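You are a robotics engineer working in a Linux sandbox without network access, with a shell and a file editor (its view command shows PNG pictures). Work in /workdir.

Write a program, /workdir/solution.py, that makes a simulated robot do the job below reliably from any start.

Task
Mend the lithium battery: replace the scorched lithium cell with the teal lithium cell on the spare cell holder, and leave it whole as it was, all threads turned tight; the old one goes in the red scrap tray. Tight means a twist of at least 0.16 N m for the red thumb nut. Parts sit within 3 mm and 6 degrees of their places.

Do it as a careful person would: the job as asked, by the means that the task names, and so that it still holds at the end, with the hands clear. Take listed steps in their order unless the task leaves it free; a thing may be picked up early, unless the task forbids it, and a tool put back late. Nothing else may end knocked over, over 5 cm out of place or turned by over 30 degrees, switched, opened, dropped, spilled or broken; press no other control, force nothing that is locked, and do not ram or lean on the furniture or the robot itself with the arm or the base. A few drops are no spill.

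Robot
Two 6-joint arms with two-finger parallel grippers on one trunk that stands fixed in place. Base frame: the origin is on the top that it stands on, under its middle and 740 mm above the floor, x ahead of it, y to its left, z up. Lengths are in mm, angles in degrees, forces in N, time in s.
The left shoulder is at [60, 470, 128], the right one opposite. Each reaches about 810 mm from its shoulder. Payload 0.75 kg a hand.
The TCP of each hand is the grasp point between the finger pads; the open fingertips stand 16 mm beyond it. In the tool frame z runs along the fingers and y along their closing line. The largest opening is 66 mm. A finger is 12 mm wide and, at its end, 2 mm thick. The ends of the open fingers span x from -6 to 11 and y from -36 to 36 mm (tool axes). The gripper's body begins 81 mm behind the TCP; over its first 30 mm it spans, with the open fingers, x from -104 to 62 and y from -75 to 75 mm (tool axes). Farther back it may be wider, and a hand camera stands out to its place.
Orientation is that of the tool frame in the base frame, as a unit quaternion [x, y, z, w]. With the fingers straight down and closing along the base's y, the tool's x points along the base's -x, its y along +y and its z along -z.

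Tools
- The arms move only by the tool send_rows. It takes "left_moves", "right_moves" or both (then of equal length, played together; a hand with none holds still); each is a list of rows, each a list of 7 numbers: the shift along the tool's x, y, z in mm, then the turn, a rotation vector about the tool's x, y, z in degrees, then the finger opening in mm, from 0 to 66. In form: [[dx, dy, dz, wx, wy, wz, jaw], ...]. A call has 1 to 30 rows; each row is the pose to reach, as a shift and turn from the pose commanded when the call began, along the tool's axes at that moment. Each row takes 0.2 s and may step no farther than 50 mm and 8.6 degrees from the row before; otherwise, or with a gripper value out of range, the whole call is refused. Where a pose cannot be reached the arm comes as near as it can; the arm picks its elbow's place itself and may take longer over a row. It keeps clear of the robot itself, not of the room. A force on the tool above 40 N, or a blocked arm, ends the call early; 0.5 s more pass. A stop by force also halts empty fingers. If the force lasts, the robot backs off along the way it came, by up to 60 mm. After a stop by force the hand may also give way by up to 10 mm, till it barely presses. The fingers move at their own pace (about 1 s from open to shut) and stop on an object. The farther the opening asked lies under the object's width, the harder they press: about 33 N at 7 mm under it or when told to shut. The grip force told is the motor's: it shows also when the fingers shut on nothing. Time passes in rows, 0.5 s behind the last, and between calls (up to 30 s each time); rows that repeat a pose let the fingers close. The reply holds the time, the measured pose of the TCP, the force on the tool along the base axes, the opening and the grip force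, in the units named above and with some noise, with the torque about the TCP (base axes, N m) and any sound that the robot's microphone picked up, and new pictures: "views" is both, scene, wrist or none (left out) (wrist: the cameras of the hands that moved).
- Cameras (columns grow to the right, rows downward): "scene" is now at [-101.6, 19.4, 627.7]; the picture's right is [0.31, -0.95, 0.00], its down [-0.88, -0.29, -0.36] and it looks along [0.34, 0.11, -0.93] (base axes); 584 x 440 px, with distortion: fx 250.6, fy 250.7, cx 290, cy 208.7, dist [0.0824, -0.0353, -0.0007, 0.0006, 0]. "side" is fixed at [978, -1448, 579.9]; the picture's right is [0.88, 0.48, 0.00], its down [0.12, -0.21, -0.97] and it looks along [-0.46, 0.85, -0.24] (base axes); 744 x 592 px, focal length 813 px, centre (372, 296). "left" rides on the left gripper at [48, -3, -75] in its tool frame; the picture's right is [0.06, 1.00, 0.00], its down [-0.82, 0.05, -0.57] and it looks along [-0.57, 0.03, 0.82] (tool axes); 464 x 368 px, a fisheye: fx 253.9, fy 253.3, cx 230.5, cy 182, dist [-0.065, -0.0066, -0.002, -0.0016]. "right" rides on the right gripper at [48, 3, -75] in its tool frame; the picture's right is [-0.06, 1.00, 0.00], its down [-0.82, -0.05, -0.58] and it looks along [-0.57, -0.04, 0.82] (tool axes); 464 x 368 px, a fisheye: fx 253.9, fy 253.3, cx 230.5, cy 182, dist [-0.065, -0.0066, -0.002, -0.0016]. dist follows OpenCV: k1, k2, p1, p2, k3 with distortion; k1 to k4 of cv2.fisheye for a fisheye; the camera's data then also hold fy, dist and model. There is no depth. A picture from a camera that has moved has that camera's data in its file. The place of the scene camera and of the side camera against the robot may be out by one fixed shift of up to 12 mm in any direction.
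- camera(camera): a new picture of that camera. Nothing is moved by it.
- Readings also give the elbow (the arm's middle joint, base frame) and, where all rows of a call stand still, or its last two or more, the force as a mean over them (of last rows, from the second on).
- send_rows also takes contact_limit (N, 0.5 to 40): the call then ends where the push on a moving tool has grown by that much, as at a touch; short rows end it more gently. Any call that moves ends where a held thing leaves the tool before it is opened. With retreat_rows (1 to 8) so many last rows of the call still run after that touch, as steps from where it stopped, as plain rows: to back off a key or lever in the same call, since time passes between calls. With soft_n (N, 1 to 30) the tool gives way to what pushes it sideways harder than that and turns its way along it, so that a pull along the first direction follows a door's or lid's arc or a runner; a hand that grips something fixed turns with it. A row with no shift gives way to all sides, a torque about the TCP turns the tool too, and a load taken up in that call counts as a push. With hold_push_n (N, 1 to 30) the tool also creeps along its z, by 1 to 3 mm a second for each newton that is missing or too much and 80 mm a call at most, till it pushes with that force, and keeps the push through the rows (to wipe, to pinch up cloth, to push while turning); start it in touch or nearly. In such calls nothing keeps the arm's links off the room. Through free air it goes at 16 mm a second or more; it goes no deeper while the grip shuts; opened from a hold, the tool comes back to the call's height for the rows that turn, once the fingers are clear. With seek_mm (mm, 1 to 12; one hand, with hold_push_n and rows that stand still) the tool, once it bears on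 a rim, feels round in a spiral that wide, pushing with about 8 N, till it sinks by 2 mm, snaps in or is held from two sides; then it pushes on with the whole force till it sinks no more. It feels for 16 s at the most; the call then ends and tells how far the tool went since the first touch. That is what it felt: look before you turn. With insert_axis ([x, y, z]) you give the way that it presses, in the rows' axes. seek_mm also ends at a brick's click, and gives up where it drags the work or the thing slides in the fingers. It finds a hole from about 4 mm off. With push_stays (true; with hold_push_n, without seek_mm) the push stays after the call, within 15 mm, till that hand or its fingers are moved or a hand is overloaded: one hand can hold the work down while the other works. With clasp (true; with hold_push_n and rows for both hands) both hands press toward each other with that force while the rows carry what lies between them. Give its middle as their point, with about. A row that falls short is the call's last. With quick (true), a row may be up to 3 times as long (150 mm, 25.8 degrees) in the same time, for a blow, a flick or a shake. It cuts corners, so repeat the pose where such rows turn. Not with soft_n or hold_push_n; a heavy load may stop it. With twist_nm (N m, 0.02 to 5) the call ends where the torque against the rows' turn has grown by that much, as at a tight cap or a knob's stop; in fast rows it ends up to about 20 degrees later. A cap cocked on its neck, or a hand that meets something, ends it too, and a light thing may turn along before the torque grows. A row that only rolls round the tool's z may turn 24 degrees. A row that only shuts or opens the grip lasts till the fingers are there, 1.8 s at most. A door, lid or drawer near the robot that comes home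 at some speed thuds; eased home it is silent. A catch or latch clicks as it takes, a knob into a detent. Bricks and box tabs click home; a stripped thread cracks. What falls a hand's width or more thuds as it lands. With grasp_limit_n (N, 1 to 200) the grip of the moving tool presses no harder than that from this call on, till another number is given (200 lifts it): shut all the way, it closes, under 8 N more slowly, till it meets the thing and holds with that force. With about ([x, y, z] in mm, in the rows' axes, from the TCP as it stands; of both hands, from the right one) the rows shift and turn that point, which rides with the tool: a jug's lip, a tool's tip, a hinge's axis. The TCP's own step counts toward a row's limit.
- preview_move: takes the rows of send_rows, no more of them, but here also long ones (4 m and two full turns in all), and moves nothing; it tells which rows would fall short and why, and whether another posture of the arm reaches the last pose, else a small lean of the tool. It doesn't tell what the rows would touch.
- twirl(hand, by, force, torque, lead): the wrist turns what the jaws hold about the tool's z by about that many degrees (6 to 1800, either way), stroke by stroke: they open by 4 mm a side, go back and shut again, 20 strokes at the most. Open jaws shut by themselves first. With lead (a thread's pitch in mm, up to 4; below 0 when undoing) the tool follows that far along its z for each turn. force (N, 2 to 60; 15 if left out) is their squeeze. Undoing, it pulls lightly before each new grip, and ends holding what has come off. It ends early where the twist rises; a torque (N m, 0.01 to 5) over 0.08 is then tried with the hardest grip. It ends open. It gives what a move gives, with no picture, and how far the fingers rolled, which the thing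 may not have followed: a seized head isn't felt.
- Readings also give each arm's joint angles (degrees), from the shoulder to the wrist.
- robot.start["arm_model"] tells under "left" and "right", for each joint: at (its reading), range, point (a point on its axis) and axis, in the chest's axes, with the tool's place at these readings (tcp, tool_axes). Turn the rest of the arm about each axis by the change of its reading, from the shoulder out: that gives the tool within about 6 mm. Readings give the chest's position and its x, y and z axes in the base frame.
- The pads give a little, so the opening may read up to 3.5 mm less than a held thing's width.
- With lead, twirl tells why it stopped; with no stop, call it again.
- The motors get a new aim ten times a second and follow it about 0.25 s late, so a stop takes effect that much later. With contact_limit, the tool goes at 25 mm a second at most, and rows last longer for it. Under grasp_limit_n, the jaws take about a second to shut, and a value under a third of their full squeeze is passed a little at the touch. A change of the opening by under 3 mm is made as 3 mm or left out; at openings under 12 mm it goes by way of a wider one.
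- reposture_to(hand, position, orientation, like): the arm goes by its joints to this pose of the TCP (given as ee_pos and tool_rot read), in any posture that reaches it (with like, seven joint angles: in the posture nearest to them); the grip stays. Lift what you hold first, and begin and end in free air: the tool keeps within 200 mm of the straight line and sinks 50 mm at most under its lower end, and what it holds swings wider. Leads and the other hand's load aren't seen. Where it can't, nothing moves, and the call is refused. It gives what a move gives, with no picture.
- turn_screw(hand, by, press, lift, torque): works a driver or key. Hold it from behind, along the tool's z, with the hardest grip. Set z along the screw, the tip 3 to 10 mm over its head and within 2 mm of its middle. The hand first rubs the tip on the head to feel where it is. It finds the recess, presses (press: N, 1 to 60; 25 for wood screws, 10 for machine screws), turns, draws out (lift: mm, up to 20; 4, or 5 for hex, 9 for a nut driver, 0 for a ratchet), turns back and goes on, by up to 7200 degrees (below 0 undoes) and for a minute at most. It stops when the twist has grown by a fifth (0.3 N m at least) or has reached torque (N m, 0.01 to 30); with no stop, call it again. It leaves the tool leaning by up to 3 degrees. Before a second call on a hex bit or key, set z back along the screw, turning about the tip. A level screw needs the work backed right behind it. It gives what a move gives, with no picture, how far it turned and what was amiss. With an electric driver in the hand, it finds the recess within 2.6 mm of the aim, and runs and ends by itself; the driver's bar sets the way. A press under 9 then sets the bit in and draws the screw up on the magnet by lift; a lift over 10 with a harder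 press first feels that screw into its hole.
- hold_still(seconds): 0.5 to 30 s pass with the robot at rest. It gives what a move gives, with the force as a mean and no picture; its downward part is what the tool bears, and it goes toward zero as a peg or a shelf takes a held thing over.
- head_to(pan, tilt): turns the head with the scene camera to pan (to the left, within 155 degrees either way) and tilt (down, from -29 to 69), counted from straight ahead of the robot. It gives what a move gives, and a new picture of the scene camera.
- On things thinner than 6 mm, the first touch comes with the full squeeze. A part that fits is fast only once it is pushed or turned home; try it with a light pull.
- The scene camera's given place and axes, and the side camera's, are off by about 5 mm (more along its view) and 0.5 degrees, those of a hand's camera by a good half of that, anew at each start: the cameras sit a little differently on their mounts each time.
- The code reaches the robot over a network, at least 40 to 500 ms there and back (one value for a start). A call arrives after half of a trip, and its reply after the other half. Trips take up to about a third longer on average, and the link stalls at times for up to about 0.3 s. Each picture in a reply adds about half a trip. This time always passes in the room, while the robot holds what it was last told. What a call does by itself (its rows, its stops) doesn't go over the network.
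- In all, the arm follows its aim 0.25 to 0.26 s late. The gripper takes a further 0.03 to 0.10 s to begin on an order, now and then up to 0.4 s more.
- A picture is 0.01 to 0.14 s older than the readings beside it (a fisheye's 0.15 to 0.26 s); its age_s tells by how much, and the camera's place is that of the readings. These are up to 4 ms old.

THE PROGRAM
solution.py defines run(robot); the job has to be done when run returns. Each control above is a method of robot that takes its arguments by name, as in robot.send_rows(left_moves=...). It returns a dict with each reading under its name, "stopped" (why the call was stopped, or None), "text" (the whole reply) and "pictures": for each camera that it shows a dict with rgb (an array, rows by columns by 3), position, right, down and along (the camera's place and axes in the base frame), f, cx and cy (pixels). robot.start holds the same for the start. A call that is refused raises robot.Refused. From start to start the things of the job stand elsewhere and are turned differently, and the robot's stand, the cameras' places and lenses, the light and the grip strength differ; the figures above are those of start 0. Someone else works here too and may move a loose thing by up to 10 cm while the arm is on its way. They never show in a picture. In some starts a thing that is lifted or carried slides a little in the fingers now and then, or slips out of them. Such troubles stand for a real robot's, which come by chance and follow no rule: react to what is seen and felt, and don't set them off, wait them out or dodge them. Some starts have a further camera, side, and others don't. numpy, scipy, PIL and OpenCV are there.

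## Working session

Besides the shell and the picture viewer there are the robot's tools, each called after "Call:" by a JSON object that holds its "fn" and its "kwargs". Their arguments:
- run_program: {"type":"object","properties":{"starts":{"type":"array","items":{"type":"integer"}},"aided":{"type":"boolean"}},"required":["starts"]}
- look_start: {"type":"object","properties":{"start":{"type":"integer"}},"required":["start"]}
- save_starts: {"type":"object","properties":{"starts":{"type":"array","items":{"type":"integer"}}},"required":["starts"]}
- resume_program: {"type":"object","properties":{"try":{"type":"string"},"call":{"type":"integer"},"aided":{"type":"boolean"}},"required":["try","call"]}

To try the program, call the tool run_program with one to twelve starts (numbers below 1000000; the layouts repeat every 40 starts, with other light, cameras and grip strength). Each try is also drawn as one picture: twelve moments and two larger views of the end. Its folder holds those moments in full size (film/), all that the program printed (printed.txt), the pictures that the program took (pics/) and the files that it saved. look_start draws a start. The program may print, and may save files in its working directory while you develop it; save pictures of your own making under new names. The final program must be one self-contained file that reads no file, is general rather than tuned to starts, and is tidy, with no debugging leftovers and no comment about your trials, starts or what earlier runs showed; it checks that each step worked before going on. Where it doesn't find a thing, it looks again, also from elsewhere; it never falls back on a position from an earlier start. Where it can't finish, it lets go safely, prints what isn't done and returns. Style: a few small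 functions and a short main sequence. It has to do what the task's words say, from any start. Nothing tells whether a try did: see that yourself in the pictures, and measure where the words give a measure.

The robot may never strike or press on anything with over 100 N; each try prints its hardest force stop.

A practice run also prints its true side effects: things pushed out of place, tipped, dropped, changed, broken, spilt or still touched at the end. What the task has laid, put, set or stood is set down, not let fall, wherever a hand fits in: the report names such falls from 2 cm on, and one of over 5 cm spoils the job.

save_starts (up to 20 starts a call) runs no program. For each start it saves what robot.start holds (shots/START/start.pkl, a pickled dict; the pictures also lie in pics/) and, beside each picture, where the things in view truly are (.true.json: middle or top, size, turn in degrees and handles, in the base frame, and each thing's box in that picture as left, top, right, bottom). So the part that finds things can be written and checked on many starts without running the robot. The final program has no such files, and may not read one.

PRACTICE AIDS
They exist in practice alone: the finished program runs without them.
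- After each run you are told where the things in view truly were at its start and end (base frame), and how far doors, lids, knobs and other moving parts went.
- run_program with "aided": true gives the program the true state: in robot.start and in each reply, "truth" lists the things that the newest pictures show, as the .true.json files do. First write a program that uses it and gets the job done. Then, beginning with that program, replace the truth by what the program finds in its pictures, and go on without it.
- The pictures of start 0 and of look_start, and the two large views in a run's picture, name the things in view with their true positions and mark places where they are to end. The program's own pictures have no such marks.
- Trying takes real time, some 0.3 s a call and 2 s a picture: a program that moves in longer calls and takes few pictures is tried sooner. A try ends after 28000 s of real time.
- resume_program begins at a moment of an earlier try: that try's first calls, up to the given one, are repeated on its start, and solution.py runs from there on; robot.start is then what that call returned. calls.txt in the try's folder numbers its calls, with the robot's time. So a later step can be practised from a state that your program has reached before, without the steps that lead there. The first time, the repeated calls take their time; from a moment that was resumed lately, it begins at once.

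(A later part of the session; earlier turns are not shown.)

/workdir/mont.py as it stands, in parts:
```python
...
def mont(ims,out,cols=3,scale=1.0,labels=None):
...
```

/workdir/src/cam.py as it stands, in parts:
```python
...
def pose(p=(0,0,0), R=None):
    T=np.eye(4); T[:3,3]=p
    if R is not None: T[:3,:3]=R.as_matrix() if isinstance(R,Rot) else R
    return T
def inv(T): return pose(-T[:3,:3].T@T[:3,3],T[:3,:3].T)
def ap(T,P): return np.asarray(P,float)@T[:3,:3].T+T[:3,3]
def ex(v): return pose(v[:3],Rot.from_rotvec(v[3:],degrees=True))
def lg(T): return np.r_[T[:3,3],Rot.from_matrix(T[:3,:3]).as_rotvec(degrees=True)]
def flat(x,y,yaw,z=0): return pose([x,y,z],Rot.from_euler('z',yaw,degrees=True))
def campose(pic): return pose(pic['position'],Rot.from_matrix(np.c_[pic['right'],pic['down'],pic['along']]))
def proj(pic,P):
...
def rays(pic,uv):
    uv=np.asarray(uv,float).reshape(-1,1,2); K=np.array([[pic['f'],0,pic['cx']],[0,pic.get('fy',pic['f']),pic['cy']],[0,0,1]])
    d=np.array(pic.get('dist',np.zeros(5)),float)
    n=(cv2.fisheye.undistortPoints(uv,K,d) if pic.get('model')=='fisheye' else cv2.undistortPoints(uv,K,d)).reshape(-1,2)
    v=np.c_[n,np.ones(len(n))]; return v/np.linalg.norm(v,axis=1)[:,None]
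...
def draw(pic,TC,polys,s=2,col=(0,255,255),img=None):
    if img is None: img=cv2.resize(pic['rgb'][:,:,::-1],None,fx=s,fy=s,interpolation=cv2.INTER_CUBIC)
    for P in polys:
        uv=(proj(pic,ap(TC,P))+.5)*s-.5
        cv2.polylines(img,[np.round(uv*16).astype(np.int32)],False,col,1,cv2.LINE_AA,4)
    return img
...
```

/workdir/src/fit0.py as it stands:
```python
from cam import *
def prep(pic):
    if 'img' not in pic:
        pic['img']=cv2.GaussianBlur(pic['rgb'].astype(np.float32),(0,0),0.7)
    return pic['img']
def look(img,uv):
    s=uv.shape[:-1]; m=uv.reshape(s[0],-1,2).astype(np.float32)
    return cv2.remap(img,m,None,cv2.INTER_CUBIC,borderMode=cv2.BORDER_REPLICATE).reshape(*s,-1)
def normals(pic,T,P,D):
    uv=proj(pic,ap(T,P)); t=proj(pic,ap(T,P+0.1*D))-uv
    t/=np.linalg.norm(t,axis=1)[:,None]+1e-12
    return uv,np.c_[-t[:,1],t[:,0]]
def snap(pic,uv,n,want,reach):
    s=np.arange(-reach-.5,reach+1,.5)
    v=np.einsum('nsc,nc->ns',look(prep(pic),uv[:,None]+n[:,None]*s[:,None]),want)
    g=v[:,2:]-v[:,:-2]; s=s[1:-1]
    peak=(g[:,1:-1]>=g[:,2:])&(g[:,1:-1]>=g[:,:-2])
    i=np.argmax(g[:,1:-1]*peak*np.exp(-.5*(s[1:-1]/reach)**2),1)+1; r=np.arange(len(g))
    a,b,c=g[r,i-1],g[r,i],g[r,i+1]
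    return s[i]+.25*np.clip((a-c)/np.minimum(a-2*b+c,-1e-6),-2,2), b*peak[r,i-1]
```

```bash
cd /workdir; cat > src/kin0.py <<'E'
from cam import *
J6=[0,1,3,4,5,6]
class Kin:
    def __init__(s,m):
        s.at=np.array(m['at'])[J6]; s.pt=np.array(m['point'])[J6]+[0,0,128]; s.ax=np.array(m['axis'])[J6]
        s.ax/=np.linalg.norm(s.ax,axis=1)[:,None]; s.range=np.array(m['range'])[J6]
        s.T0=pose(np.array(m['tcp'])+[0,0,128],Rot.from_matrix(np.array(m['tool_axes']).T))
    def fk(s,q,jac=False):
        T=np.eye(4);A=[];P=[]
        for a,p,d in zip(s.ax,s.pt,q-s.at):
            A.append(T[:3,:3]@a);P.append(ap(T,p))
            R=cv2.Rodrigues(a*np.radians(d))[0]; T=T@pose(p-R@p,R)
        T=T@s.T0
        if not jac: return T
        A=np.array(A);P=np.array(P)
        return T,np.r_[np.radians(np.cross(A,T[:3,3]-P)).T,A.T]
    def ik(s,G,q):
        q=np.array(q,float)
        for i in range(30):
            T,J=s.fk(q,True); e=diff(G,T)
            if abs(e).max()<1e-3: break
            q+=np.clip(np.linalg.solve(J,e),-15,15)
        return q
def diff(G,T): return np.r_[G[:3,3]-T[:3,3],Rot.from_matrix(G[:3,:3]@T[:3,:3].T).as_rotvec(degrees=True)]
def down(yaw): return Rot.from_euler('z', yaw, degrees=True) * Rot.from_quat([0, 1, 0, 0])
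E
cat > ana1.py <<'E'
import sys; sys.path[:0]=['src','.']
from kin0 import *
d='runs/004_start18'
L=pickle.load(open(d+'/log.pkl','rb')); st=pickle.load(open(d+'/start.pkl','rb'))
b=[o for o in st['truth'] if o['name']=='battery base'][0]; c=np.array([*b['centre'][:2],0]); y0=(b['yaw']+90)%180-90
V=[(-20,0,220,0,0,0),(-20,0,160,0,0,0)]+[None]*4+[(0,0,170,y,0,0) for y in (30, 60, 90, 45, 0, -45, -90, -45, 0)]+[(*x,170,0,0,0) for x in ((10, 0), (0, 0), (-10, 0), (0, 0), (0, 10), (0, 0), (0, -10), (0, 0), (0, 40), (0, -40))]+[(0,0,170,0,*t) for t in ((15, 0), (-15, 0), (0, 15), (0, -15))]+[(0,0,260,0,0,0)]
h='right'; K=Kin(st['arm_model'][h]); cur=pose(st[h+'_ee_pos'],Rot.from_quat(st[h+'_tool_rot'])); cmd=pose(cur[:3,3],down(0))
C0=ex([47.5,2.75,-75.3,-26.86,-28.52,90.2])
for l,v in zip([l for l in L if l['side']==h],V):
    if v:
        G=pose(c+Rot.from_euler('z',y0,degrees=True).apply(v[:3]),down(y0+v[3])*Rot.from_rotvec([v[4],v[5],0],degrees=True)); cmd=cmd@inv(cur)@G
    cur=pose(l['p'],l['R']); q=l['q'][J6]; T,J=K.fk(q,True); qc=K.ik(cmd,q); r=l['rep']
    tau=J.T@np.r_[np.array(r[h+'_wrist_force'])*.18/np.pi,r[h+'_moment']]
    print(l['tag'].ljust(5),'read-fk',diff(cur,T)[:3],'cam-fk',diff(campose(r['pictures'][h])@inv(C0),T)[:3],'qc-q',qc-q,'tau',tau)
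E
python3 ana1.py
```

```text
first read-fk [ 0.11 -0.13  0.42] cam-fk [-1.27 -0.79  0.28] qc-q [ 0.06 -0.62  0.66  0.09 -1.1  -0.2 ] tau [-0.27  0.6   1.06 -0.09  0.68  0.06]
      read-fk [-0.2   0.05 -0.34] cam-fk [-1.6  -0.47 -0.19] qc-q [ 0.1  -1.35  0.51  0.35 -1.08 -0.22] tau [ 0.33 -0.71 -5.08  0.02 -3.81  0.02]
jaw   read-fk [ 0.61 -0.15 -0.13] cam-fk [-0.69 -0.85  0.06] qc-q [-0.   -1.25  0.21  0.15 -0.88  0.08] tau [-0.23 -0.69 -5.12 -0.18 -3.85 -0.01]
jaw   read-fk [ 0.35 -0.13 -0.38] cam-fk [-0.9  -0.89 -0.32] qc-q [-0.   -1.15  0.21  0.05 -0.88  0.08] tau [-0.25  0.28 -2.17 -0.26 -1.96 -0.03]
jaw   read-fk [-0.17  0.04  0.48] cam-fk [-1.34 -0.35  0.42] qc-q [-0.   -1.15  0.31  0.25 -1.18  0.08] tau [-0.22  2.95  2.5   0.    0.38 -0.06]
jaw   read-fk [-0.07 -0.21 -0.28] cam-fk [-1.43 -0.63 -0.39] qc-q [-0.   -1.05  0.41  0.15 -1.08  0.08] tau [ 0.01  1.12 -0.85 -0.07 -1.52  0.01]
roll  read-fk [-0.16 -0.1  -0.12] cam-fk [-1.66 -0.43 -0.07] qc-q [ 0.09  0.24  0.14  0.26 -0.73 -0.36] tau [-0.03  2.61  5.85 -0.08  3.93  0.03]
roll  read-fk [ 0.26 -0.13 -0.13] cam-fk [-0.68 -0.6   0.04] qc-q [-0.03 -0.05  0.83  0.13 -1.19 -0.  ] tau [-0.6   1.65  5.4  -0.35  4.09  0.04]
roll  read-fk [ 0.37 -0.22 -0.33] cam-fk [-0.48 -0.49 -0.5 ] qc-q [-0.08 -0.35  0.65  0.1  -0.94 -0.27] tau [-0.38  0.   -0.34 -0.05 -0.39 -0.01]
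roll  read-fk [-0.42 -0.16 -0.33] cam-fk [-1.48 -0.7  -0.31] qc-q [-0.11 -0.68  0.49  0.27 -0.77  0.08] tau [-0.2   0.12 -0.63  0.01 -0.83 -0.03]
roll  read-fk [0.22 0.01 0.32] cam-fk [-0.97 -0.28  0.32] qc-q [-0.24 -1.    0.5   0.09 -0.9  -0.01] tau [ 0.49  0.09 -0.94  0.18 -0.92  0.  ]
roll  read-fk [ 0.17 -0.07 -0.29] cam-fk [-1.31 -0.33 -0.42] qc-q [-0.14 -1.09  0.53  0.02 -0.95  0.42] tau [ 0.42  2.27  2.3   0.12  0.74 -0.07]
roll  read-fk [-0.13  0.2   0.02] cam-fk [-1.27 -0.19  0.03] qc-q [-0.08 -1.34  1.1   0.25 -1.51  0.19] tau [ 0.22  1.69  1.8   0.2   0.74 -0.04]
roll  read-fk [-0.15  0.24 -0.27] cam-fk [-1.38 -0.35 -0.3 ] qc-q [-0.1  -1.45  1.26  0.22 -1.38 -0.06] tau [-0.03  0.48 -0.68 -0.07 -1.    0.07]
roll  read-fk [0.16 0.04 0.45] cam-fk [-0.88 -0.45  0.28] qc-q [-0.2  -1.64  1.01  0.21 -1.05 -0.41] tau [-0.04 -0.24 -3.36  0.08 -3.16  0.01]
shift read-fk [-0.47  0.08 -0.05] cam-fk [-1.61 -0.34 -0.02] qc-q [ 0.04  0.12  0.6   0.2  -1.19 -0.26] tau [-0.09  2.4   5.88 -0.08  4.33  0.04]
shift read-fk [-0.41 -0.01 -0.59] cam-fk [-1.47 -0.54 -0.58] qc-q [-0.08 -0.65  1.52  0.17 -1.36 -0.22] tau [-0.24 -2.45 -3.38 -0.06 -1.68  0.02]
shift read-fk [ 0.37 -0.17  0.19] cam-fk [-0.94 -0.46  0.17] qc-q [-0.24 -1.84  1.11  0.22 -1.42  0.  ] tau [ 0.36 -1.33 -5.8   0.15 -4.37  0.01]
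shift read-fk [ 0.01 -0.03 -0.22] cam-fk [-1.16 -0.43 -0.35] qc-q [ 0.03 -0.52  0.22  0.1  -0.99  0.13] tau [-0.28  2.18  3.93 -0.23  2.34 -0.02]
shift read-fk [-0.14 -0.02  0.13] cam-fk [-1.35 -0.64  0.1 ] qc-q [ 0.05  0.11  0.34  0.08 -0.92  0.11] tau [-0.31 -0.06  1.01  0.    1.06 -0.01]
shift read-fk [ 0.25 -0.03  0.08] cam-fk [-0.92 -0.76  0.23] qc-q [-0.12  0.22  0.39  0.22 -1.15 -0.03] tau [0.27 1.3  4.34 0.04 3.25 0.05]
shift read-fk [ 0.21 -0.37 -0.39] cam-fk [-1.03 -0.62 -0.33] qc-q [-0.11 -0.25  1.1   0.23 -1.45 -0.15] tau [ 0.2   2.93  6.   -0.02  4.03  0.01]
shift read-fk [-0.06  0.08 -0.56] cam-fk [-1.05 -0.68 -0.44] qc-q [ 0.12 -1.51  1.07  0.17 -1.27  0.35] tau [-0.53 -1.57 -4.54 -0.22 -3.37 -0.02]
shift read-fk [ 0.35  0.07 -0.15] cam-fk [-0.91 -0.62 -0.23] qc-q [-0.15 -2.56  2.15  0.21 -1.87  0.22] tau [-0.27 -1.75 -6.06 -0.04 -4.49 -0.07]
shift read-fk [-0.37  0.14  0.65] cam-fk [-1.37 -0.41  0.32] qc-q [ 0.04 -0.13  0.92  0.37 -1.56 -0.13] tau [ 0.19  2.2   5.58 -0.04  4.14  0.06]
tilt  read-fk [-0.16  0.33 -0.1 ] cam-fk [-1.63 -0.4  -0.26] qc-q [ 0.21 -1.68  0.64 -0.11 -1.07  0.74] tau [ 0.73 -0.92 -5.54 -0.24 -4.36 -0.04]
tilt  read-fk [ 0.29 -0.4  -0.3 ] cam-fk [-0.83 -0.93 -0.3 ] qc-q [-0.14 -0.05  0.95  0.41 -1.08 -0.56] tau [ 1.23  2.57  5.74 -0.27  4.19  0.02]
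tilt  read-fk [-0.73 -0.11 -0.38] cam-fk [-1.36 -0.79 -0.32] qc-q [ 0.08 -1.25  3.25  0.08 -2.15  0.16] tau [-0.24 -0.13  1.14  0.01  2.02 -0.05]
tilt  read-fk [-0.04 -0.25 -0.72] cam-fk [-1.31 -0.56 -0.65] qc-q [-0.23 -1.78  1.07  0.37 -1.43 -0.2 ] tau [ 0.14 -0.41 -5.25  0.14 -3.75  0.01]
up    read-fk [-0.03  0.07 -0.15] cam-fk [-1.19 -0.51 -0.5 ] qc-q [ 0.27 -1.91  4.42 -0.23 -2.81  0.45] tau [-0.15  2.28  3.21  0.02  3.22 -0.04]
```

```bash
cd /workdir; cat > ana1.py <<'E'
import sys; sys.path[:0]=['src','.']
from kin0 import *
for d,h in (('runs/004_start18','right'),('runs/004_start7','left')):
  L=pickle.load(open(d+'/log.pkl','rb')); st=pickle.load(open(d+'/start.pkl','rb'))
  b=[o for o in st['truth'] if o['name']=='battery base'][0]; c=np.array([*b['centre'][:2],0]); y0=(b['yaw']+90)%180-90
  V=[(-20,0,220,0,0,0),(-20,0,160,0,0,0)]+[None]*4+[(0,0,170,y,0,0) for y in (30, 60, 90, 45, 0, -45, -90, -45, 0)]+[(*x,170,0,0,0) for x in ((10, 0), (0, 0), (-10, 0), (0, 0), (0, 10), (0, 0), (0, -10), (0, 0), (0, 40), (0, -40))]+[(0,0,170,0,*t) for t in ((15, 0), (-15, 0), (0, 15), (0, -15))]+[(0,0,260,0,0,0)]
  K=Kin(st['arm_model'][h]); LL=[l for l in L if l['side']==h]; cur=pose(LL[0]['p'],LL[0]['R']); cmd=cur.copy(); C=[];V[0]=None
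  for l,v in zip(LL,V):
    if v:
        G=pose(c+Rot.from_euler('z',y0,degrees=True).apply(v[:3]),down(y0+v[3])*Rot.from_rotvec([v[4],v[5],0],degrees=True)); cmd=cmd@inv(cur)@G
    cur=pose(l['p'],l['R']); C.append(cmd)
  f=lambda v:np.array([K.ik(ex(v)@c,l['q'][J6])-l['q'][J6] for c,l in zip(C,LL)])
  r=least_squares(lambda v:f(v).ravel(),np.zeros(6),diff_step=None,x_scale=1,jac='3-point',max_nfev=8); print(r.x)
  qp=LL[0]['q'][J6]
  for l,e in zip(LL,f(r.x)):
    q=l['q'][J6]; T,J=K.fk(q,True); rp=l['rep']
    print(l['tag'].ljust(5),'dq',q-qp,'qc-q',e,'tau',J[:3,:3].T@np.array(rp[h+'_wrist_force'])*.18/np.pi,J[3:,3:].T@rp[h+'_moment']); qp=q
E
python3 ana1.py
```

```text
[ 0.06  0.73 -2.06 -0.05 -0.09  0.24]
first dq [0. 0. 0. 0. 0. 0.] qc-q [ 0.11  0.4  -0.41 -0.07  0.02 -0.17] tau [-0.21  0.61  1.07] [-0.01 -0.01  0.06]
      dq [  0.   -0.1  12.7   0.  -12.   -0.3] qc-q [ 0.13 -0.61 -0.09  0.19 -0.15 -0.16] tau [ 0.35 -1.09 -5.47] [-0.11  0.39  0.02]
jaw   dq [ 0.1 -0.1  0.3  0.2 -0.2 -0.3] qc-q [ 0.03 -0.51 -0.39 -0.01  0.05  0.14] tau [-0.24 -1.06 -5.48] [-0.08  0.36 -0.01]
jaw   dq [ 0.  -0.1  0.   0.1  0.   0. ] qc-q [ 0.03 -0.41 -0.39 -0.11  0.05  0.14] tau [-0.28  0.16 -2.29] [-0.15  0.12 -0.03]
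jaw   dq [ 0.   0.  -0.1 -0.2  0.3  0. ] qc-q [ 0.03 -0.41 -0.29  0.09 -0.25  0.14] tau [-0.28  3.27  2.82] [ 0.11 -0.32 -0.06]
jaw   dq [ 0.  -0.1 -0.1  0.1 -0.1  0. ] qc-q [ 0.03 -0.31 -0.19 -0.01 -0.15  0.14] tau [ 0.02  1.39 -0.59] [-0.08 -0.26  0.01]
roll  dq [  0.4   2.7  -9.4   0.    4.6 -28.7] qc-q [ 0.12  1.09 -0.63  0.11  0.26 -0.32] tau [0.   2.94 6.18] [-0.09 -0.33  0.03]
roll  dq [  0.2   1.7  -1.1   0.3   0.8 -30.8] qc-q [-0.    0.78  0.12 -0.02 -0.22  0.04] tau [-0.56  1.99  5.74] [-0.12 -0.34  0.04]
roll  dq [  0.    0.    0.9  -0.2  -0.7 -29.4] qc-q [-0.05  0.46 -0.05 -0.05  0.02 -0.22] tau [-0.39  0.11 -0.24] [ 0.1  -0.1  -0.01]
roll  dq [ 0.   0.   0.  -0.2  0.1 44.5] qc-q [-0.08  0.15 -0.23  0.12  0.2   0.12] tau [-0.23  0.37 -0.39] [ 0.1  -0.24 -0.03]
roll  dq [ 0.   0.  -0.2  0.4  0.3 45.3] qc-q [-0.21 -0.16 -0.25 -0.06  0.08  0.03] tau [ 0.49  0.04 -0.98] [-0.02  0.05  0.  ]
roll  dq [-0.2 -0.1 -0.1  0.   0.1 44.5] qc-q [-0.1  -0.25 -0.23 -0.13  0.04  0.46] tau [0.35 2.57 2.6 ] [-0.02 -0.3  -0.07]
roll  dq [ 0.1  0.  -0.4 -0.4  0.3 45.7] qc-q [-0.05 -0.49  0.34  0.1  -0.52  0.23] tau [0.18 1.75 1.87] [ 0.12 -0.06 -0.04]
roll  dq [  0.   -0.1   0.4   0.3  -0.6 -45. ] qc-q [-0.07 -0.6   0.51  0.06 -0.4  -0.01] tau [ 0.04  0.59 -0.57] [-0.09 -0.12  0.07]
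roll  dq [  0.1   0.    0.5  -0.1  -0.3 -44.8] qc-q [-0.17 -0.8   0.26  0.06 -0.07 -0.36] tau [-0.03 -0.11 -3.23] [ 0.09 -0.13  0.01]
shift dq [ 0.   0.8 -4.4  0.   2.4 -0.2] qc-q [ 0.07  1.   -0.22  0.05 -0.18 -0.22] tau [-0.05  2.72  6.21] [-0.06 -0.33  0.04]
shift dq [ 0.   0.   2.9  0.  -1.7 -0.3] qc-q [-0.05  0.16  0.82  0.02 -0.4  -0.18] tau [-0.22 -2.81 -3.74] [0.02 0.36 0.02]
shift dq [-0.3 -2.2  5.6  0.  -1.9 -0.5] qc-q [-0.21 -1.05  0.44  0.06 -0.47  0.05] tau [ 0.37 -1.67 -6.14] [0.01 0.34 0.01]
shift dq [ 0.  -0.1 -3.4  0.1  1.1  0.5] qc-q [ 0.06  0.33 -0.55 -0.06  0.    0.18] tau [-0.3   2.44  4.19] [-0.11 -0.26 -0.02]
shift dq [ 1.3  0.1 -0.1 -0.1  0.   1.2] qc-q [ 0.07  0.95 -0.39 -0.05  0.05  0.15] tau [-0.32 -0.18  0.89] [ 0.13  0.12 -0.01]
shift dq [-0.9  1.2 -1.  -0.2  0.7 -0.9] qc-q [-0.09  1.04 -0.31  0.07 -0.19  0.01] tau [0.32 1.61 4.65] [-0.1  -0.31  0.05]
shift dq [-1.2  1.3 -1.9  0.1  0.6 -1.2] qc-q [-0.08  0.57  0.39  0.06 -0.49 -0.1 ] tau [0.21 3.24 6.31] [-0.11 -0.31  0.01]
shift dq [ 0.8  0.   2.   0.2 -1.1  0.4] qc-q [ 0.15 -0.7   0.38  0.02 -0.31  0.4 ] tau [-0.55 -1.74 -4.7 ] [-0.01  0.17 -0.02]
shift dq [ 5.  -2.5  2.7 -0.3 -0.6  5.2] qc-q [-0.15 -1.74  1.43  0.15 -0.9   0.24] tau [-0.34 -2.06 -6.37] [ 0.11  0.31 -0.07]
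shift dq [-9.4  2.  -6.8  0.4  2.8 -8.7] qc-q [ 0.11  0.76  0.08  0.13 -0.53 -0.06] tau [0.26 2.53 5.91] [-0.13 -0.33  0.07]
tilt  dq [ 10.2  -1.9  10.3 -14.7  -8.1   9.7] qc-q [ 0.2  -0.92  0.04 -0.14 -0.17  0.52] tau [ 0.77 -1.26 -5.89] [ 0.13  0.34 -0.04]
tilt  dq [-10.9   3.6 -12.2  28.6  12.8  -8.7] qc-q [-0.07  0.82  0.11  0.2  -0.11 -0.24] tau [1.33 2.89 6.06] [-0.08 -0.33  0.02]
tilt  dq [  6.6  18.4 -30.9 -18.   23.7   2.5] qc-q [ 0.1   0.57  0.59 -0.14 -0.24 -0.  ] tau [-0.27 -0.14  1.13] [ 0.1   0.01 -0.05]
tilt  dq [ -2.8 -30.4  56.2   8.3 -52.5  -2.1] qc-q [-0.19 -1.09  0.52  0.14 -0.5  -0.03] tau [ 0.14 -0.8  -5.64] [-0.1   0.39  0.01]
up    dq [  1.   17.7 -54.9  -3.9  47.7   2.2] qc-q [ 0.33  1.05 -0.46 -0.4   0.19  0.46] tau [-0.19  2.58  3.5 ] [ 0.1  -0.3  -0.04]
[ 15.03  95.19  -5.7   -4.37  -3.34 -40.73]
first dq [0. 0. 0. 0. 0. 0.] qc-q [  1.31  -3.11   3.7   -0.09  -6.75 -39.39] tau [-0.07  1.75  5.55] [ 0.13 -0.21 -0.04]
      dq [ 0.2  0.6  9.2  1.  -9.9  0.7] qc-q [  1.17  -1.89   2.88  -0.13  -6.16 -39.79] tau [ 0.29 -3.51 -3.19] [-0.07  0.37  0.04]
jaw   dq [ 0.   0.   0.2  0.  -0.2  0. ] qc-q [  1.17  -1.89   2.68  -0.13  -5.96 -39.79] tau [ 0.46 -2.25 -2.41] [-0.08  0.35  0.03]
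jaw   dq [ 0.   0.   0.1  0.  -0.1  0. ] qc-q [  1.17  -1.89   2.58  -0.13  -5.86 -39.79] tau [-0.42 -1.17  0.55] [-0.07 -0.02  0.02]
jaw   dq [0.  0.1 0.  0.  0.1 0. ] qc-q [  1.17  -1.99   2.58  -0.13  -5.96 -39.79] tau [-0.25  0.21  1.92] [-0.09 -0.28  0.02]
jaw   dq [ 0.   0.  -0.1  0.   0.   0. ] qc-q [  1.17  -1.99   2.68  -0.13  -5.96 -39.79] tau [ 0.02 -0.22  1.75] [-0.09 -0.27  0.03]
roll  dq [-2.1 -1.1  3.4  0.2 -0.4 27.3] qc-q [  0.49  -0.99  -1.96  -0.02  -4.1  -40.2 ] tau [-0.15 -0.91 -5.47] [-0.09  0.35 -0.09]
roll  dq [-0.2 -0.8 -0.1  0.2  0.1 16.7] qc-q [ -0.07  -1.6   -2.73   1.16  -3.25 -27.52] tau [0.2  2.69 0.14] [-0.1  -0.34 -0.05]
roll  dq [-0.2 -0.1 -0.1  0.1  0.2  0.1] qc-q [-0.08 -2.39 -3.06  1.4  -3.1  15.54] tau [ 0.37  2.12 -0.13] [-0.09 -0.39 -0.05]
roll  dq [ 0.  -0.8 -0.1 -0.3  0.  -1.2] qc-q [ 0.25 -2.33 -3.45  1.08 -2.8  15.27] tau [-0.26  3.78  2.02] [ 0.13 -0.37  0.03]
roll  dq [  0.2  -0.2  -0.6   0.2   0.4 -45.1] qc-q [ 0.27 -2.03 -3.34  0.86 -2.97 14.89] tau [-0.35  2.85  1.84] [ 0.08 -0.12  0.03]
roll  dq [  0.1  -0.1   0.   -0.1  -0.1 -45.8] qc-q [ 0.11 -1.62 -3.16  1.04 -2.97 15.17] tau [ 0.39  0.66 -1.07] [-0.1   0.17  0.03]
roll  dq [ -0.1   0.    0.    0.3  -0.2 -44.6] qc-q [ 0.06 -1.33 -2.78  0.9  -2.95 15.06] tau [ 0.26 -1.45 -3.91] [-0.1   0.38  0.04]
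roll  dq [ 0.1 -0.1  0.3 -0.6  0.  45. ] qc-q [ 0.01 -0.82 -2.91  1.35 -2.77 15.14] tau [-0.23 -0.79 -2.27] [ 0.09 -0.   -0.06]
roll  dq [ 0.   0.1  0.2  0.2  0.  45.1] qc-q [-0.1  -0.59 -3.05  1.51 -2.86 15.11] tau [-0.33 -0.84 -1.29] [-0.04  0.27 -0.06]
shift dq [-1.   0.   0.8  0.  -0.1 -1. ] qc-q [-0.04 -1.81 -1.65  1.73 -3.51 15.19] tau [ 0.23 -1.62 -3.82] [-0.09 -0.08  0.01]
shift dq [ 0.8 -0.1  0.   0.   0.   0.8] qc-q [-0.01 -1.03 -3.25  1.53 -3.07 15.25] tau [-0.61  1.86  3.25] [ 0.05 -0.1  -0.05]
shift dq [ 1.2  0.9 -3.   0.   0.9  1.2] qc-q [-0.36  0.18 -4.08  1.31 -2.74 14.94] tau [-0.49  1.69  5.75] [-0.   -0.38 -0.04]
shift dq [-0.8  0.1  1.   0.  -0.5 -0.8] qc-q [-0.48 -0.8  -2.44  1.69 -3.21 14.8 ] tau [ 0.51 -2.05 -2.79] [0.01 0.11 0.03]
shift dq [ 0.3 -0.5  3.4  0.  -1.   0.2] qc-q [ 0.12 -2.18 -2.77  1.64 -3.32 15.45] tau [-0.24 -0.5  -5.57] [ 0.02  0.4  -0.04]
shift dq [-0.4 -0.1 -1.6  0.1  0.4  0. ] qc-q [-0.13 -2.47 -3.01  1.2  -3.06 15.14] tau [0.47 3.71 2.32] [-0.04 -0.4   0.02]
shift dq [-1.   0.1 -3.1  0.1  1.1 -0.9] qc-q [-0.39 -1.46 -2.5   1.08 -3.07 14.55] tau [0.59 2.7  5.25] [ 0.06 -0.35  0.04]
shift dq [ 0.5 -0.1  1.7 -0.1 -0.5  0. ] qc-q [ 0.02 -1.02 -2.6   1.23 -3.1  14.97] tau [-0.25 -2.19 -3.96] [-0.05  0.39 -0.04]
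shift dq [ 3.9 -4.7  9.1 -0.2 -2.7  3.5] qc-q [ 1.04 -0.53 -4.85  0.79 -2.7  16.49] tau [-0.49 -0.67 -5.72] [ 0.05  0.41 -0.05]
shift dq [ -6.3   9.2 -17.5   0.1   5.5  -5.5] qc-q [-1.18 -1.56 -1.73  1.52 -3.11 14.12] tau [0.16 2.6  6.26] [-0.02 -0.39  0.03]
tilt  dq [  6.8  -9.8  20.  -10.5 -18.    9.6] qc-q [ 1.37 -0.26 -5.22 -2.27  0.77 17.49] tau [ 0.35 -0.65 -5.41] [0.07 0.38 0.  ]
tilt  dq [ -7.7  12.  -22.3  19.   30.  -10.3] qc-q [-1.24 -1.94 -1.22  4.38 -5.37 13.19] tau [1.1  2.06 6.02] [-0.11 -0.39  0.05]
tilt  dq [ -2.1 -10.2  19.6   4.7 -25.6  -5.7] qc-q [ 1.08 -4.28  0.95 -0.03 -8.18 15.25] tau [-0.88 -0.62 -5.71] [-0.08  0.4  -0.02]
tilt  dq [ 10.7   8.4 -16.8 -24.1  22.6  13.6] qc-q [-1.06  1.91 -7.55  3.31  1.49 14.42] tau [-0.73  2.02  5.7 ] [ 0.14 -0.39 -0.04]
up    dq [-4.8 -2.1 -9.6 10.6  5.1 -4.6] qc-q [-0.4  -3.2  -2.38  1.62 -2.8  15.34] tau [0.4  3.54 2.2 ] [-0.07 -0.35  0.06]
```

```bash
cd /workdir; cat > src/fit1.py <<'E'
from fit0 import *
from kin0 import *
TABLE=(135,170,125); GREY=(125,120,115); DARK=(60,57,55); RED=(220,45,35); BLACK=(35,30,30); TEAL=(20,150,150)
def box(x,y,z0,z1,a,b,c): return [0,x,y,(z0+z1)/2,a/2,b/2,(z1-z0)/2,*c]
def cyl(x,y,z0,z1,d,c): return [1,x,y,(z0+z1)/2,d/2,d/2,(z1-z0)/2,*c]
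def cast(S,T,v):
    Ti=inv(T); o=Ti[:3,3]-S[:,1:4]; d=(v@Ti[:3,:3].T)[:,None]+1e-9; h=S[:,4:7]
    lo,hi=(-o-h*np.sign(d))/d,(-o+h*np.sign(d))/d
    a=(d[...,:2]**2).sum(-1); b=(d[...,:2]*o[:,:2]).sum(-1); q=b*b-a*((o[:,:2]**2).sum(-1)-h[:,0]**2)
    root=np.sqrt(abs(q))*np.sign(q); rnd=S[:,0]>0
    side=np.where(rnd,(-b-root)/a,lo[...,:2].max(-1)); out=np.where(rnd,(-b+root)/a,hi[...,:2].min(-1))
    t=np.maximum(side,lo[...,2]); t[(t>np.minimum(out,hi[...,2]))|(t<0)]=1e4
    i=t.argmin(1); r=np.arange(len(v))
    return t[r,i],S[i,7:10]*np.where(side[r,i]>lo[r,i,2],.7,1)[:,None]
def paint(bodies,v):
    t=np.full(len(v),9e3); c=np.tile(np.array(TABLE,float),(len(v),1))
    for S,T in bodies:
        t1,c1=cast(S,T,v); c[t1<t]=c1[t1<t]; t=np.minimum(t,t1)
    return t,c
def outline(S,eye,gap=2.5):
    P=[];D=[];I=[]
    def line(a,b,k):
        n=int(np.linalg.norm(b-a)/gap)
        if n: P.append(a+(np.arange(n)[:,None]+.5)/n*(b-a)); D.append(np.tile((b-a)/np.linalg.norm(b-a),(n,1))); I.append([k]*n)
    for k,s in enumerate(S):
        c,h=s[1:4],s[4:7]; zs=(1,-1) if h[2]>.3 else (1,)
        if s[0]:
            t=np.linspace(0,2*np.pi,max(10,int(8*h[0]/gap)),endpoint=False); ring=np.c_[np.cos(t),np.sin(t),0*t]
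            for z in zs: P.append(c+ring*h+[0,0,z*h[2]]); D.append(np.cross([0,0,1],ring)); I.append([k]*len(t))
            e=eye-c; a=np.arccos(min(1,h[0]/np.hypot(*e[:2])))
            up=[np.array([np.cos(t),np.sin(t),0]) for t in np.arctan2(e[1],e[0])+np.array([a,-a])]
        else:
            up=np.array([[1,1,0],[1,-1,0],[-1,-1,0],[-1,1,0]])
            for z in zs:
                for i in range(4): line(c+h*(up[i]+[0,0,z]),c+h*(up[i-1]+[0,0,z]),k)
        for u in up: line(c+h*(u-[0,0,1]),c+h*(u+[0,0,1]),k)
    return np.vstack(P),np.vstack(D),np.concatenate(I)
def free_mask(pic,Tt,w):
    m=np.zeros(pic['rgb'].shape[:2],np.uint8)
    cv2.circle(m,(int(pic['cx']),int(pic['cy'])),245,1,-1); m[:3]=m[-3:]=0; m[:,:3]=m[:,-3:]=0
    for k in (1,-1):
        c=np.array([[-18,0,-70],[-2.5,-1,17],[9,-1,18],[9,4,18],[15,11,-7],[18,32,-25],[22,60,-50],[-10,60,-70],[-18,0,-70]])+[0,w/2,0]
        P=np.vstack([np.linspace(a,b,6) for a,b in zip(c,c[1:])])*[1,k,1]
        uv=proj(pic,ap(Tt,P)); cv2.fillPoly(m,[cv2.convexHull(np.r_[uv[:30],[[230+k*400,uv[30,1]],[230+k*400,500],[uv[0,0],500]]].astype(np.int32))],0)
    return m
def samples(pic,S,T,mask,others=()):
    P,D,I=outline(S,inv(T)[:3,3]); Q=ap(T,P); dist=np.linalg.norm(Q,axis=1); uv,n=normals(pic,T,P,D)
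    ij=np.clip(np.round(uv).astype(int),0,np.array(mask.shape[::-1])-1); ok=(mask[ij[:,1],ij[:,0]]>0)&(Q[:,2]>10)
    bodies=[(S,T),*others]
    ok[ok]=paint(bodies,Q[ok]/dist[ok,None])[0]>dist[ok]-.5
    P,D,I,uv,n=P[ok],D[ok],I[ok],uv[ok],n[ok]
    if not len(P): return P,D,P,I
    c=paint(bodies,rays(pic,uv+n))[1]-paint(bodies,rays(pic,uv-n))[1]
    c-=.5*c.mean(1,keepdims=True); k=np.linalg.norm(c,axis=1); ok=k>15
    return P[ok],D[ok],c[ok]/k[ok,None],I[ok]
def refine(pic,S,T0,mask,sig,T=None,others=(),reaches=(8,5,3,2)):
    v=np.zeros(6) if T is None else lg(inv(T0)@T)
    for reach in reaches:
        T=T0@ex(v); P,D,want,I=samples(pic,S,T,mask,others); uv,n=normals(pic,T,P,D)
        s,g=snap(pic,uv,n,want,reach); goal=uv+s[:,None]*n; w=np.clip((g-3)/10,0,1)
        f=lambda v:((proj(pic,ap(T0@ex(v),P))-goal)*n).sum(1)
        for it in range(4):
            r=f(v); J=np.stack([(f(v+e*.01)-r)/.01 for e in np.eye(6)],1); k=w/(1+(r/(reach/4))**2)/4
            H=J.T@(J*k[:,None])+np.diag(1/np.square(sig)); v=v-np.linalg.solve(H,J.T@(k*r)+v/np.square(sig))
    r=f(v)
    return T0@ex(v),dict(P=P,r=r,w=w,n=n,I=I,H=H,goal=goal,q=np.mean(w*(abs(r)<1)))
def search(pic,S,T,mask,moves,others=()):
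    P,D,want,I=samples(pic,S,T,mask,others); k=slice(None,None,max(1,len(P)//200)); P,D,want=P[k],D[k],want[k]
    uv,n=normals(pic,T,P,D); img=cv2.GaussianBlur(prep(pic),(0,0),1.2)
    M=np.array([T@m for m in moves]); u=proj(pic,P@M[:,:3,:3].transpose(0,2,1)+M[:,None,:3,3])
    g=((look(img,u+2*n)-look(img,u-2*n))*want).sum(-1)
    return M[np.clip(g,-10,30).mean(1).argmax()]
def show(pic,T,info,s=2):
    img=draw(pic,T,[],s)
    for u,r,w in zip(proj(pic,ap(T,info['P'])),info['r'],info['w']):
        cv2.circle(img,tuple(np.round(((u+.5)*s-.5)*16).astype(int)),14,(0,255,255) if w>.5 and abs(r)<1 else (255,0,255),-1,cv2.LINE_AA,4)
    return img
HOOD=[box(0,0,60,96,154,42,GREY)]+[box(7*i,0,96,96.2,2,24,BLACK) for i in range(-5,6)]
NUTS=[s for x in (-60,60) for s in (cyl(x,0,101,109,24,RED),cyl(x,0,109,109.1,5.5,BLACK))]
BASE=[box(0,0,0,20,170,70,DARK)]
E
cat > ana2.py <<'E'
import sys; sys.path[:0]=['src','.']
from fit1 import *; from mont import mont
import time
C0={'left':ex([47.6,-2.8,-75.3,-28.07,-26.44,83.62]),'right':ex([47.5,2.75,-75.3,-26.86,-28.52,90.2])}
S=np.array(HOOD+NUTS+BASE); out=[];ims=[]
for d in ('runs/004_start18','runs/004_start7'):
  L=pickle.load(open(d+'/log.pkl','rb')); st=pickle.load(open(d+'/start.pkl','rb'))
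  b=[o for o in st['truth'] if o['name']=='battery base'][0]; B=flat(*b['centre'][:2],b['yaw'])
  for l in L:
    h=l['side']; pic=l['rep']['pictures'][h]; t0=time.time()
    T0=inv(campose(pic))@B; mask=free_mask(pic,inv(C0[h]),l['w']+2)
    moves=[flat(x,y,a) for x in np.arange(-21,22,1.5) for y in np.arange(-21,22,1.5) for a in (-3,0,3)]
    T=search(pic,S,T0,mask,moves)
    T,info=refine(pic,S,T,mask,[10,10,10,5,5,5]); T,info=refine(pic,S,T,mask,[10,10,10,5,5,5],reaches=(3,2))
    print(h,l['tag'].ljust(5),len(info['r']),'q %.2f'%info['q'],diff(B@inv(T)@inv(C0[h]),campose(pic)@inv(C0[h])),'sd',np.sqrt(np.diag(np.linalg.inv(info['H']))),'%.2f'%(time.time()-t0))
    out.append((d,l,B,T,mask,info)); im=show(pic,T,info); im[cv2.resize(mask,None,fx=2,fy=2)==0]//=2; ims.append(im)
pickle.dump(out,open('v/fits.pkl','wb'))
mont([ims[i] for i in (1,3,8,11,25,27)],'v/m.png',3,.7)
E
python3 ana2.py | cut -c1-130 | awk 'NR<=30 || NR%3==0'
```

```text
right first 633 q 0.72 [ 3.08 -2.03  2.9   0.62  1.86  1.6 ] sd [0.59 0.35 0.72 0.25 0.34 0.18] 0.22
right       629 q 0.70 [ 0.96 -1.51  2.03  0.93  1.04  1.03] sd [0.4  0.37 0.34 0.23 0.23 0.16] 0.18
right jaw   629 q 0.72 [ 1.22 -1.32  2.03  0.94  1.24  1.16] sd [0.39 0.36 0.34 0.23 0.22 0.16] 0.19
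right jaw   541 q 0.77 [ 0.4  -1.33  2.11  0.92  0.11  1.18] sd [0.39 0.35 0.34 0.23 0.22 0.17] 0.17
right jaw   418 q 0.74 [ 0.38 -1.6   2.04  0.87  0.09  1.42] sd [0.39 0.37 0.38 0.23 0.22 0.25] 0.20
right jaw   628 q 0.71 [ 1.69 -1.67  2.26  0.97  1.58  1.47] sd [0.38 0.29 0.35 0.19 0.22 0.15] 0.18
right roll  615 q 0.80 [ 1.77 -0.52  4.26 -0.77  1.6   1.84] sd [0.76 0.31 0.5  0.23 0.44 0.16] 0.16
right roll  693 q 0.78 [ 2.35 -0.87  4.12 -1.11  2.14  1.75] sd [0.61 0.22 0.41 0.2  0.38 0.15] 0.17
right roll  635 q 0.78 [ 2.12 -2.05  4.05 -0.92  1.94  1.71] sd [0.54 0.23 0.4  0.18 0.34 0.14] 0.16
right roll  671 q 0.83 [ 1.74 -0.54  4.36 -0.96  1.91  1.91] sd [0.6  0.2  0.38 0.18 0.36 0.15] 0.18
right roll  553 q 0.71 [-0.87 -5.15 -0.79  4.09 -0.3   0.96] sd [1.18 0.27 0.69 0.19 0.6  0.16] 0.17
right roll  598 q 0.84 [ 3.38 -0.93  4.44 -0.52  1.    1.41] sd [0.8  0.31 0.39 0.23 0.49 0.16] 0.16
right roll  717 q 0.81 [ 2.69 -1.55  3.75 -0.87  0.53  1.66] sd [0.55 0.22 0.4  0.17 0.34 0.13] 0.16
right roll  604 q 0.85 [ 2.83 -0.63  4.27 -0.67  0.83  1.48] sd [0.65 0.3  0.39 0.23 0.4  0.16] 0.16
right roll  553 q 0.76 [-0.25 -4.14  0.47  3.14 -0.03  1.29] sd [1.19 0.3  0.67 0.21 0.61 0.17] 0.18
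right shift 533 q 0.76 [-0.92 -6.85 -0.46  4.41 -0.34  1.05] sd [1.35 0.29 0.8  0.21 0.7  0.18] 0.17
right shift 547 q 0.76 [-0.51 -4.53  0.4   3.46 -0.11  1.17] sd [1.22 0.28 0.68 0.2  0.63 0.17] 0.17
right shift 622 q 0.69 [ 0.14 -3.23  0.12  2.76  0.23  1.27] sd [1.   0.29 0.58 0.2  0.5  0.15] 0.19
right shift 574 q 0.73 [ 3.19 -0.58  4.46 -0.56  2.17  1.62] sd [1.25 0.3  0.72 0.21 0.67 0.15] 0.17
right shift 495 q 0.83 [ 1.03 -3.71  1.55  2.15  0.4   1.62] sd [1.36 0.31 0.81 0.23 0.7  0.16] 0.16
right shift 559 q 0.77 [-0.25 -4.27  0.2   3.14  0.08  1.27] sd [1.2  0.31 0.67 0.21 0.62 0.16] 0.17
right shift 515 q 0.80 [ 3.7  -0.77  3.9  -0.43  2.36  1.65] sd [0.95 0.29 0.61 0.2  0.51 0.14] 0.17
right shift 550 q 0.72 [-0.61 -3.95  0.07  3.68 -0.23  0.97] sd [1.09 0.26 0.6  0.19 0.56 0.15] 0.17
right shift 661 q 0.86 [ 1.1   0.08  4.54 -0.96  0.77  1.55] sd [0.72 0.21 0.52 0.17 0.4  0.15] 0.15
right shift 695 q 0.80 [ 3.63  0.02  4.62 -0.9   1.92  1.92] sd [0.81 0.22 0.59 0.2  0.44 0.15] 0.17
right tilt  508 q 0.85 [ 1.76 -0.96  3.54 -1.26  0.75  1.38] sd [0.82 0.34 0.46 0.22 0.45 0.15] 0.18
right tilt  609 q 0.80 [ 3.89  0.19  5.39 -0.07  1.96  1.8 ] sd [0.93 0.29 0.67 0.21 0.5  0.14] 0.17
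right tilt  630 q 0.70 [ 0.93  0.56  4.06 -0.84  0.85  1.95] sd [0.82 0.31 0.44 0.2  0.51 0.15] 0.15
right tilt  439 q 0.82 [-0.16 -2.46  1.99  1.6  -0.77  0.71] sd [1.27 0.39 0.71 0.26 0.58 0.2 ] 0.14
right up    636 q 0.76 [-0.1  -5.3   3.24  1.32  0.26  2.02] sd [0.65 0.42 0.95 0.28 0.4  0.21] 0.16
left jaw   557 q 0.72 [ 1.17  2.47 -1.64  0.66  1.27  0.77] sd [0.37 0.31 0.3  0.2  0.2  0.15] 0.17
left jaw   559 q 0.76 [ 1.66  2.52 -1.3   0.65  1.45  0.9 ] sd [0.37 0.27 0.3  0.19 0.2  0.15] 0.19
left roll  609 q 0.79 [ 0.88  4.31  0.31 -0.96  1.49  1.22] sd [0.65 0.27 0.37 0.2  0.37 0.14] 0.15
left roll  580 q 0.85 [ 2.21  0.92 -0.1  -0.99  0.67  0.81] sd [0.7  0.3  0.38 0.22 0.42 0.15] 0.18
left roll  552 q 0.72 [-0.57  0.13 -2.71  2.26 -0.29  0.51] sd [1.94 0.32 1.06 0.2  1.   0.2 ] 0.18
left shift 575 q 0.70 [-1.17 -0.33 -4.6   3.18 -0.34  0.29] sd [1.38 0.27 0.81 0.2  0.68 0.17] 0.16
left shift 531 q 0.75 [-1.44 -0.56 -3.93  3.45 -0.52  0.31] sd [1.24 0.27 0.7  0.2  0.65 0.17] 0.17
left shift 520 q 0.82 [-0.23  3.77  0.1  -1.29 -0.01  1.02] sd [0.78 0.27 0.53 0.22 0.41 0.17] 0.16
left tilt  566 q 0.81 [ 2.19  3.71 -0.03 -0.83  1.44  0.84] sd [0.89 0.34 0.65 0.24 0.5  0.16] 0.17
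left up    579 q 0.73 [-1.17  6.19  1.21 -1.35 -0.18  0.77] sd [1.41 0.41 1.18 0.26 0.76 0.19] 0.19
right jaw   534 q 0.87 [-0.76  3.67  0.78  0.03 -0.61  0.78] sd [0.7  0.27 0.35 0.18 0.37 0.13] 0.18
right jaw   534 q 0.87 [-1.23  3.74  0.6   0.23 -0.76  0.76] sd [0.66 0.27 0.34 0.18 0.35 0.13] 0.17
right roll  659 q 0.79 [-1.37  0.52  1.49  1.33 -0.01  0.67] sd [0.54 0.23 0.39 0.18 0.34 0.13] 0.16
right roll  684 q 0.85 [ 0.44  4.45  1.85 -0.61  0.08  0.72] sd [0.64 0.2  0.37 0.17 0.4  0.14] 0.16
right roll  546 q 0.80 [-0.79  2.11  0.07  1.83 -0.26  0.65] sd [1.32 0.34 0.72 0.22 0.69 0.16] 0.17
right shift 577 q 0.78 [-0.28  2.66  0.33  1.35  0.16  0.59] sd [1.2  0.33 0.65 0.21 0.62 0.14] 0.19
right shift 491 q 0.91 [-2.3   3.08  0.09  1.1  -1.48  0.65] sd [1.17 0.3  0.63 0.21 0.62 0.15] 0.22
right shift 656 q 0.91 [-0.76  5.87  2.58 -0.73  0.23  0.75] sd [0.82 0.23 0.67 0.19 0.44 0.16] 0.17
right tilt  493 q 0.83 [0.86 3.13 1.51 0.77 1.19 0.7 ] sd [0.93 0.29 0.49 0.21 0.52 0.15] 0.17
right up    533 q 0.85 [-5.06 -4.37 -5.2   4.11 -2.32  0.87] sd [2.05 0.38 1.53 0.27 1.   0.23] 0.18
left jaw   629 q 0.62 [-7.45 -7.37  3.14 -6.    2.47 -0.15] sd [0.42 0.31 0.57 0.21 0.29 0.17] 0.17
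left jaw   629 q 0.62 [-7.51 -7.3   3.07 -6.01  2.44 -0.2 ] sd [0.42 0.31 0.58 0.21 0.29 0.17] 0.17
left roll  625 q 0.70 [-5.37 -7.65  0.38 -5.89  2.63  0.4 ] sd [0.65 0.19 0.59 0.18 0.4  0.16] 0.16
left roll  654 q 0.69 [-9.43 -5.85  0.29 -6.4  -0.93  0.08] sd [1.29 0.23 0.72 0.21 0.74 0.2 ] 0.17
left roll  537 q 0.66 [-11.61  -8.25  -4.89  -3.42  -2.64  -0.06] sd [1.32 0.31 0.75 0.22 0.69 0.16] 0.17
left shift 630 q 0.59 [-8.06 -8.66 -0.91 -4.16  0.63  0.  ] sd [1.01 0.34 0.71 0.23 0.55 0.17] 0.17
left shift 537 q 0.66 [-11.04  -7.72  -3.6   -4.04  -2.21   0.05] sd [1.28 0.3  0.69 0.22 0.68 0.16] 0.18
left shift 702 q 0.51 [-9.24 -8.97 -2.51 -4.11 -0.41  0.45] sd [1.21 0.22 0.74 0.28 0.61 0.19] 0.16
left tilt  559 q 0.64 [-3.98 -7.59 -1.64 -4.8   1.84  1.25] sd [1.43 0.38 0.8  0.28 0.8  0.2 ] 0.17
left up    630 q 0.62 [ 0.97 -2.69  4.23 -6.68  3.23  0.19] sd [1.36 0.43 1.07 0.31 0.81 0.25] 0.18
```

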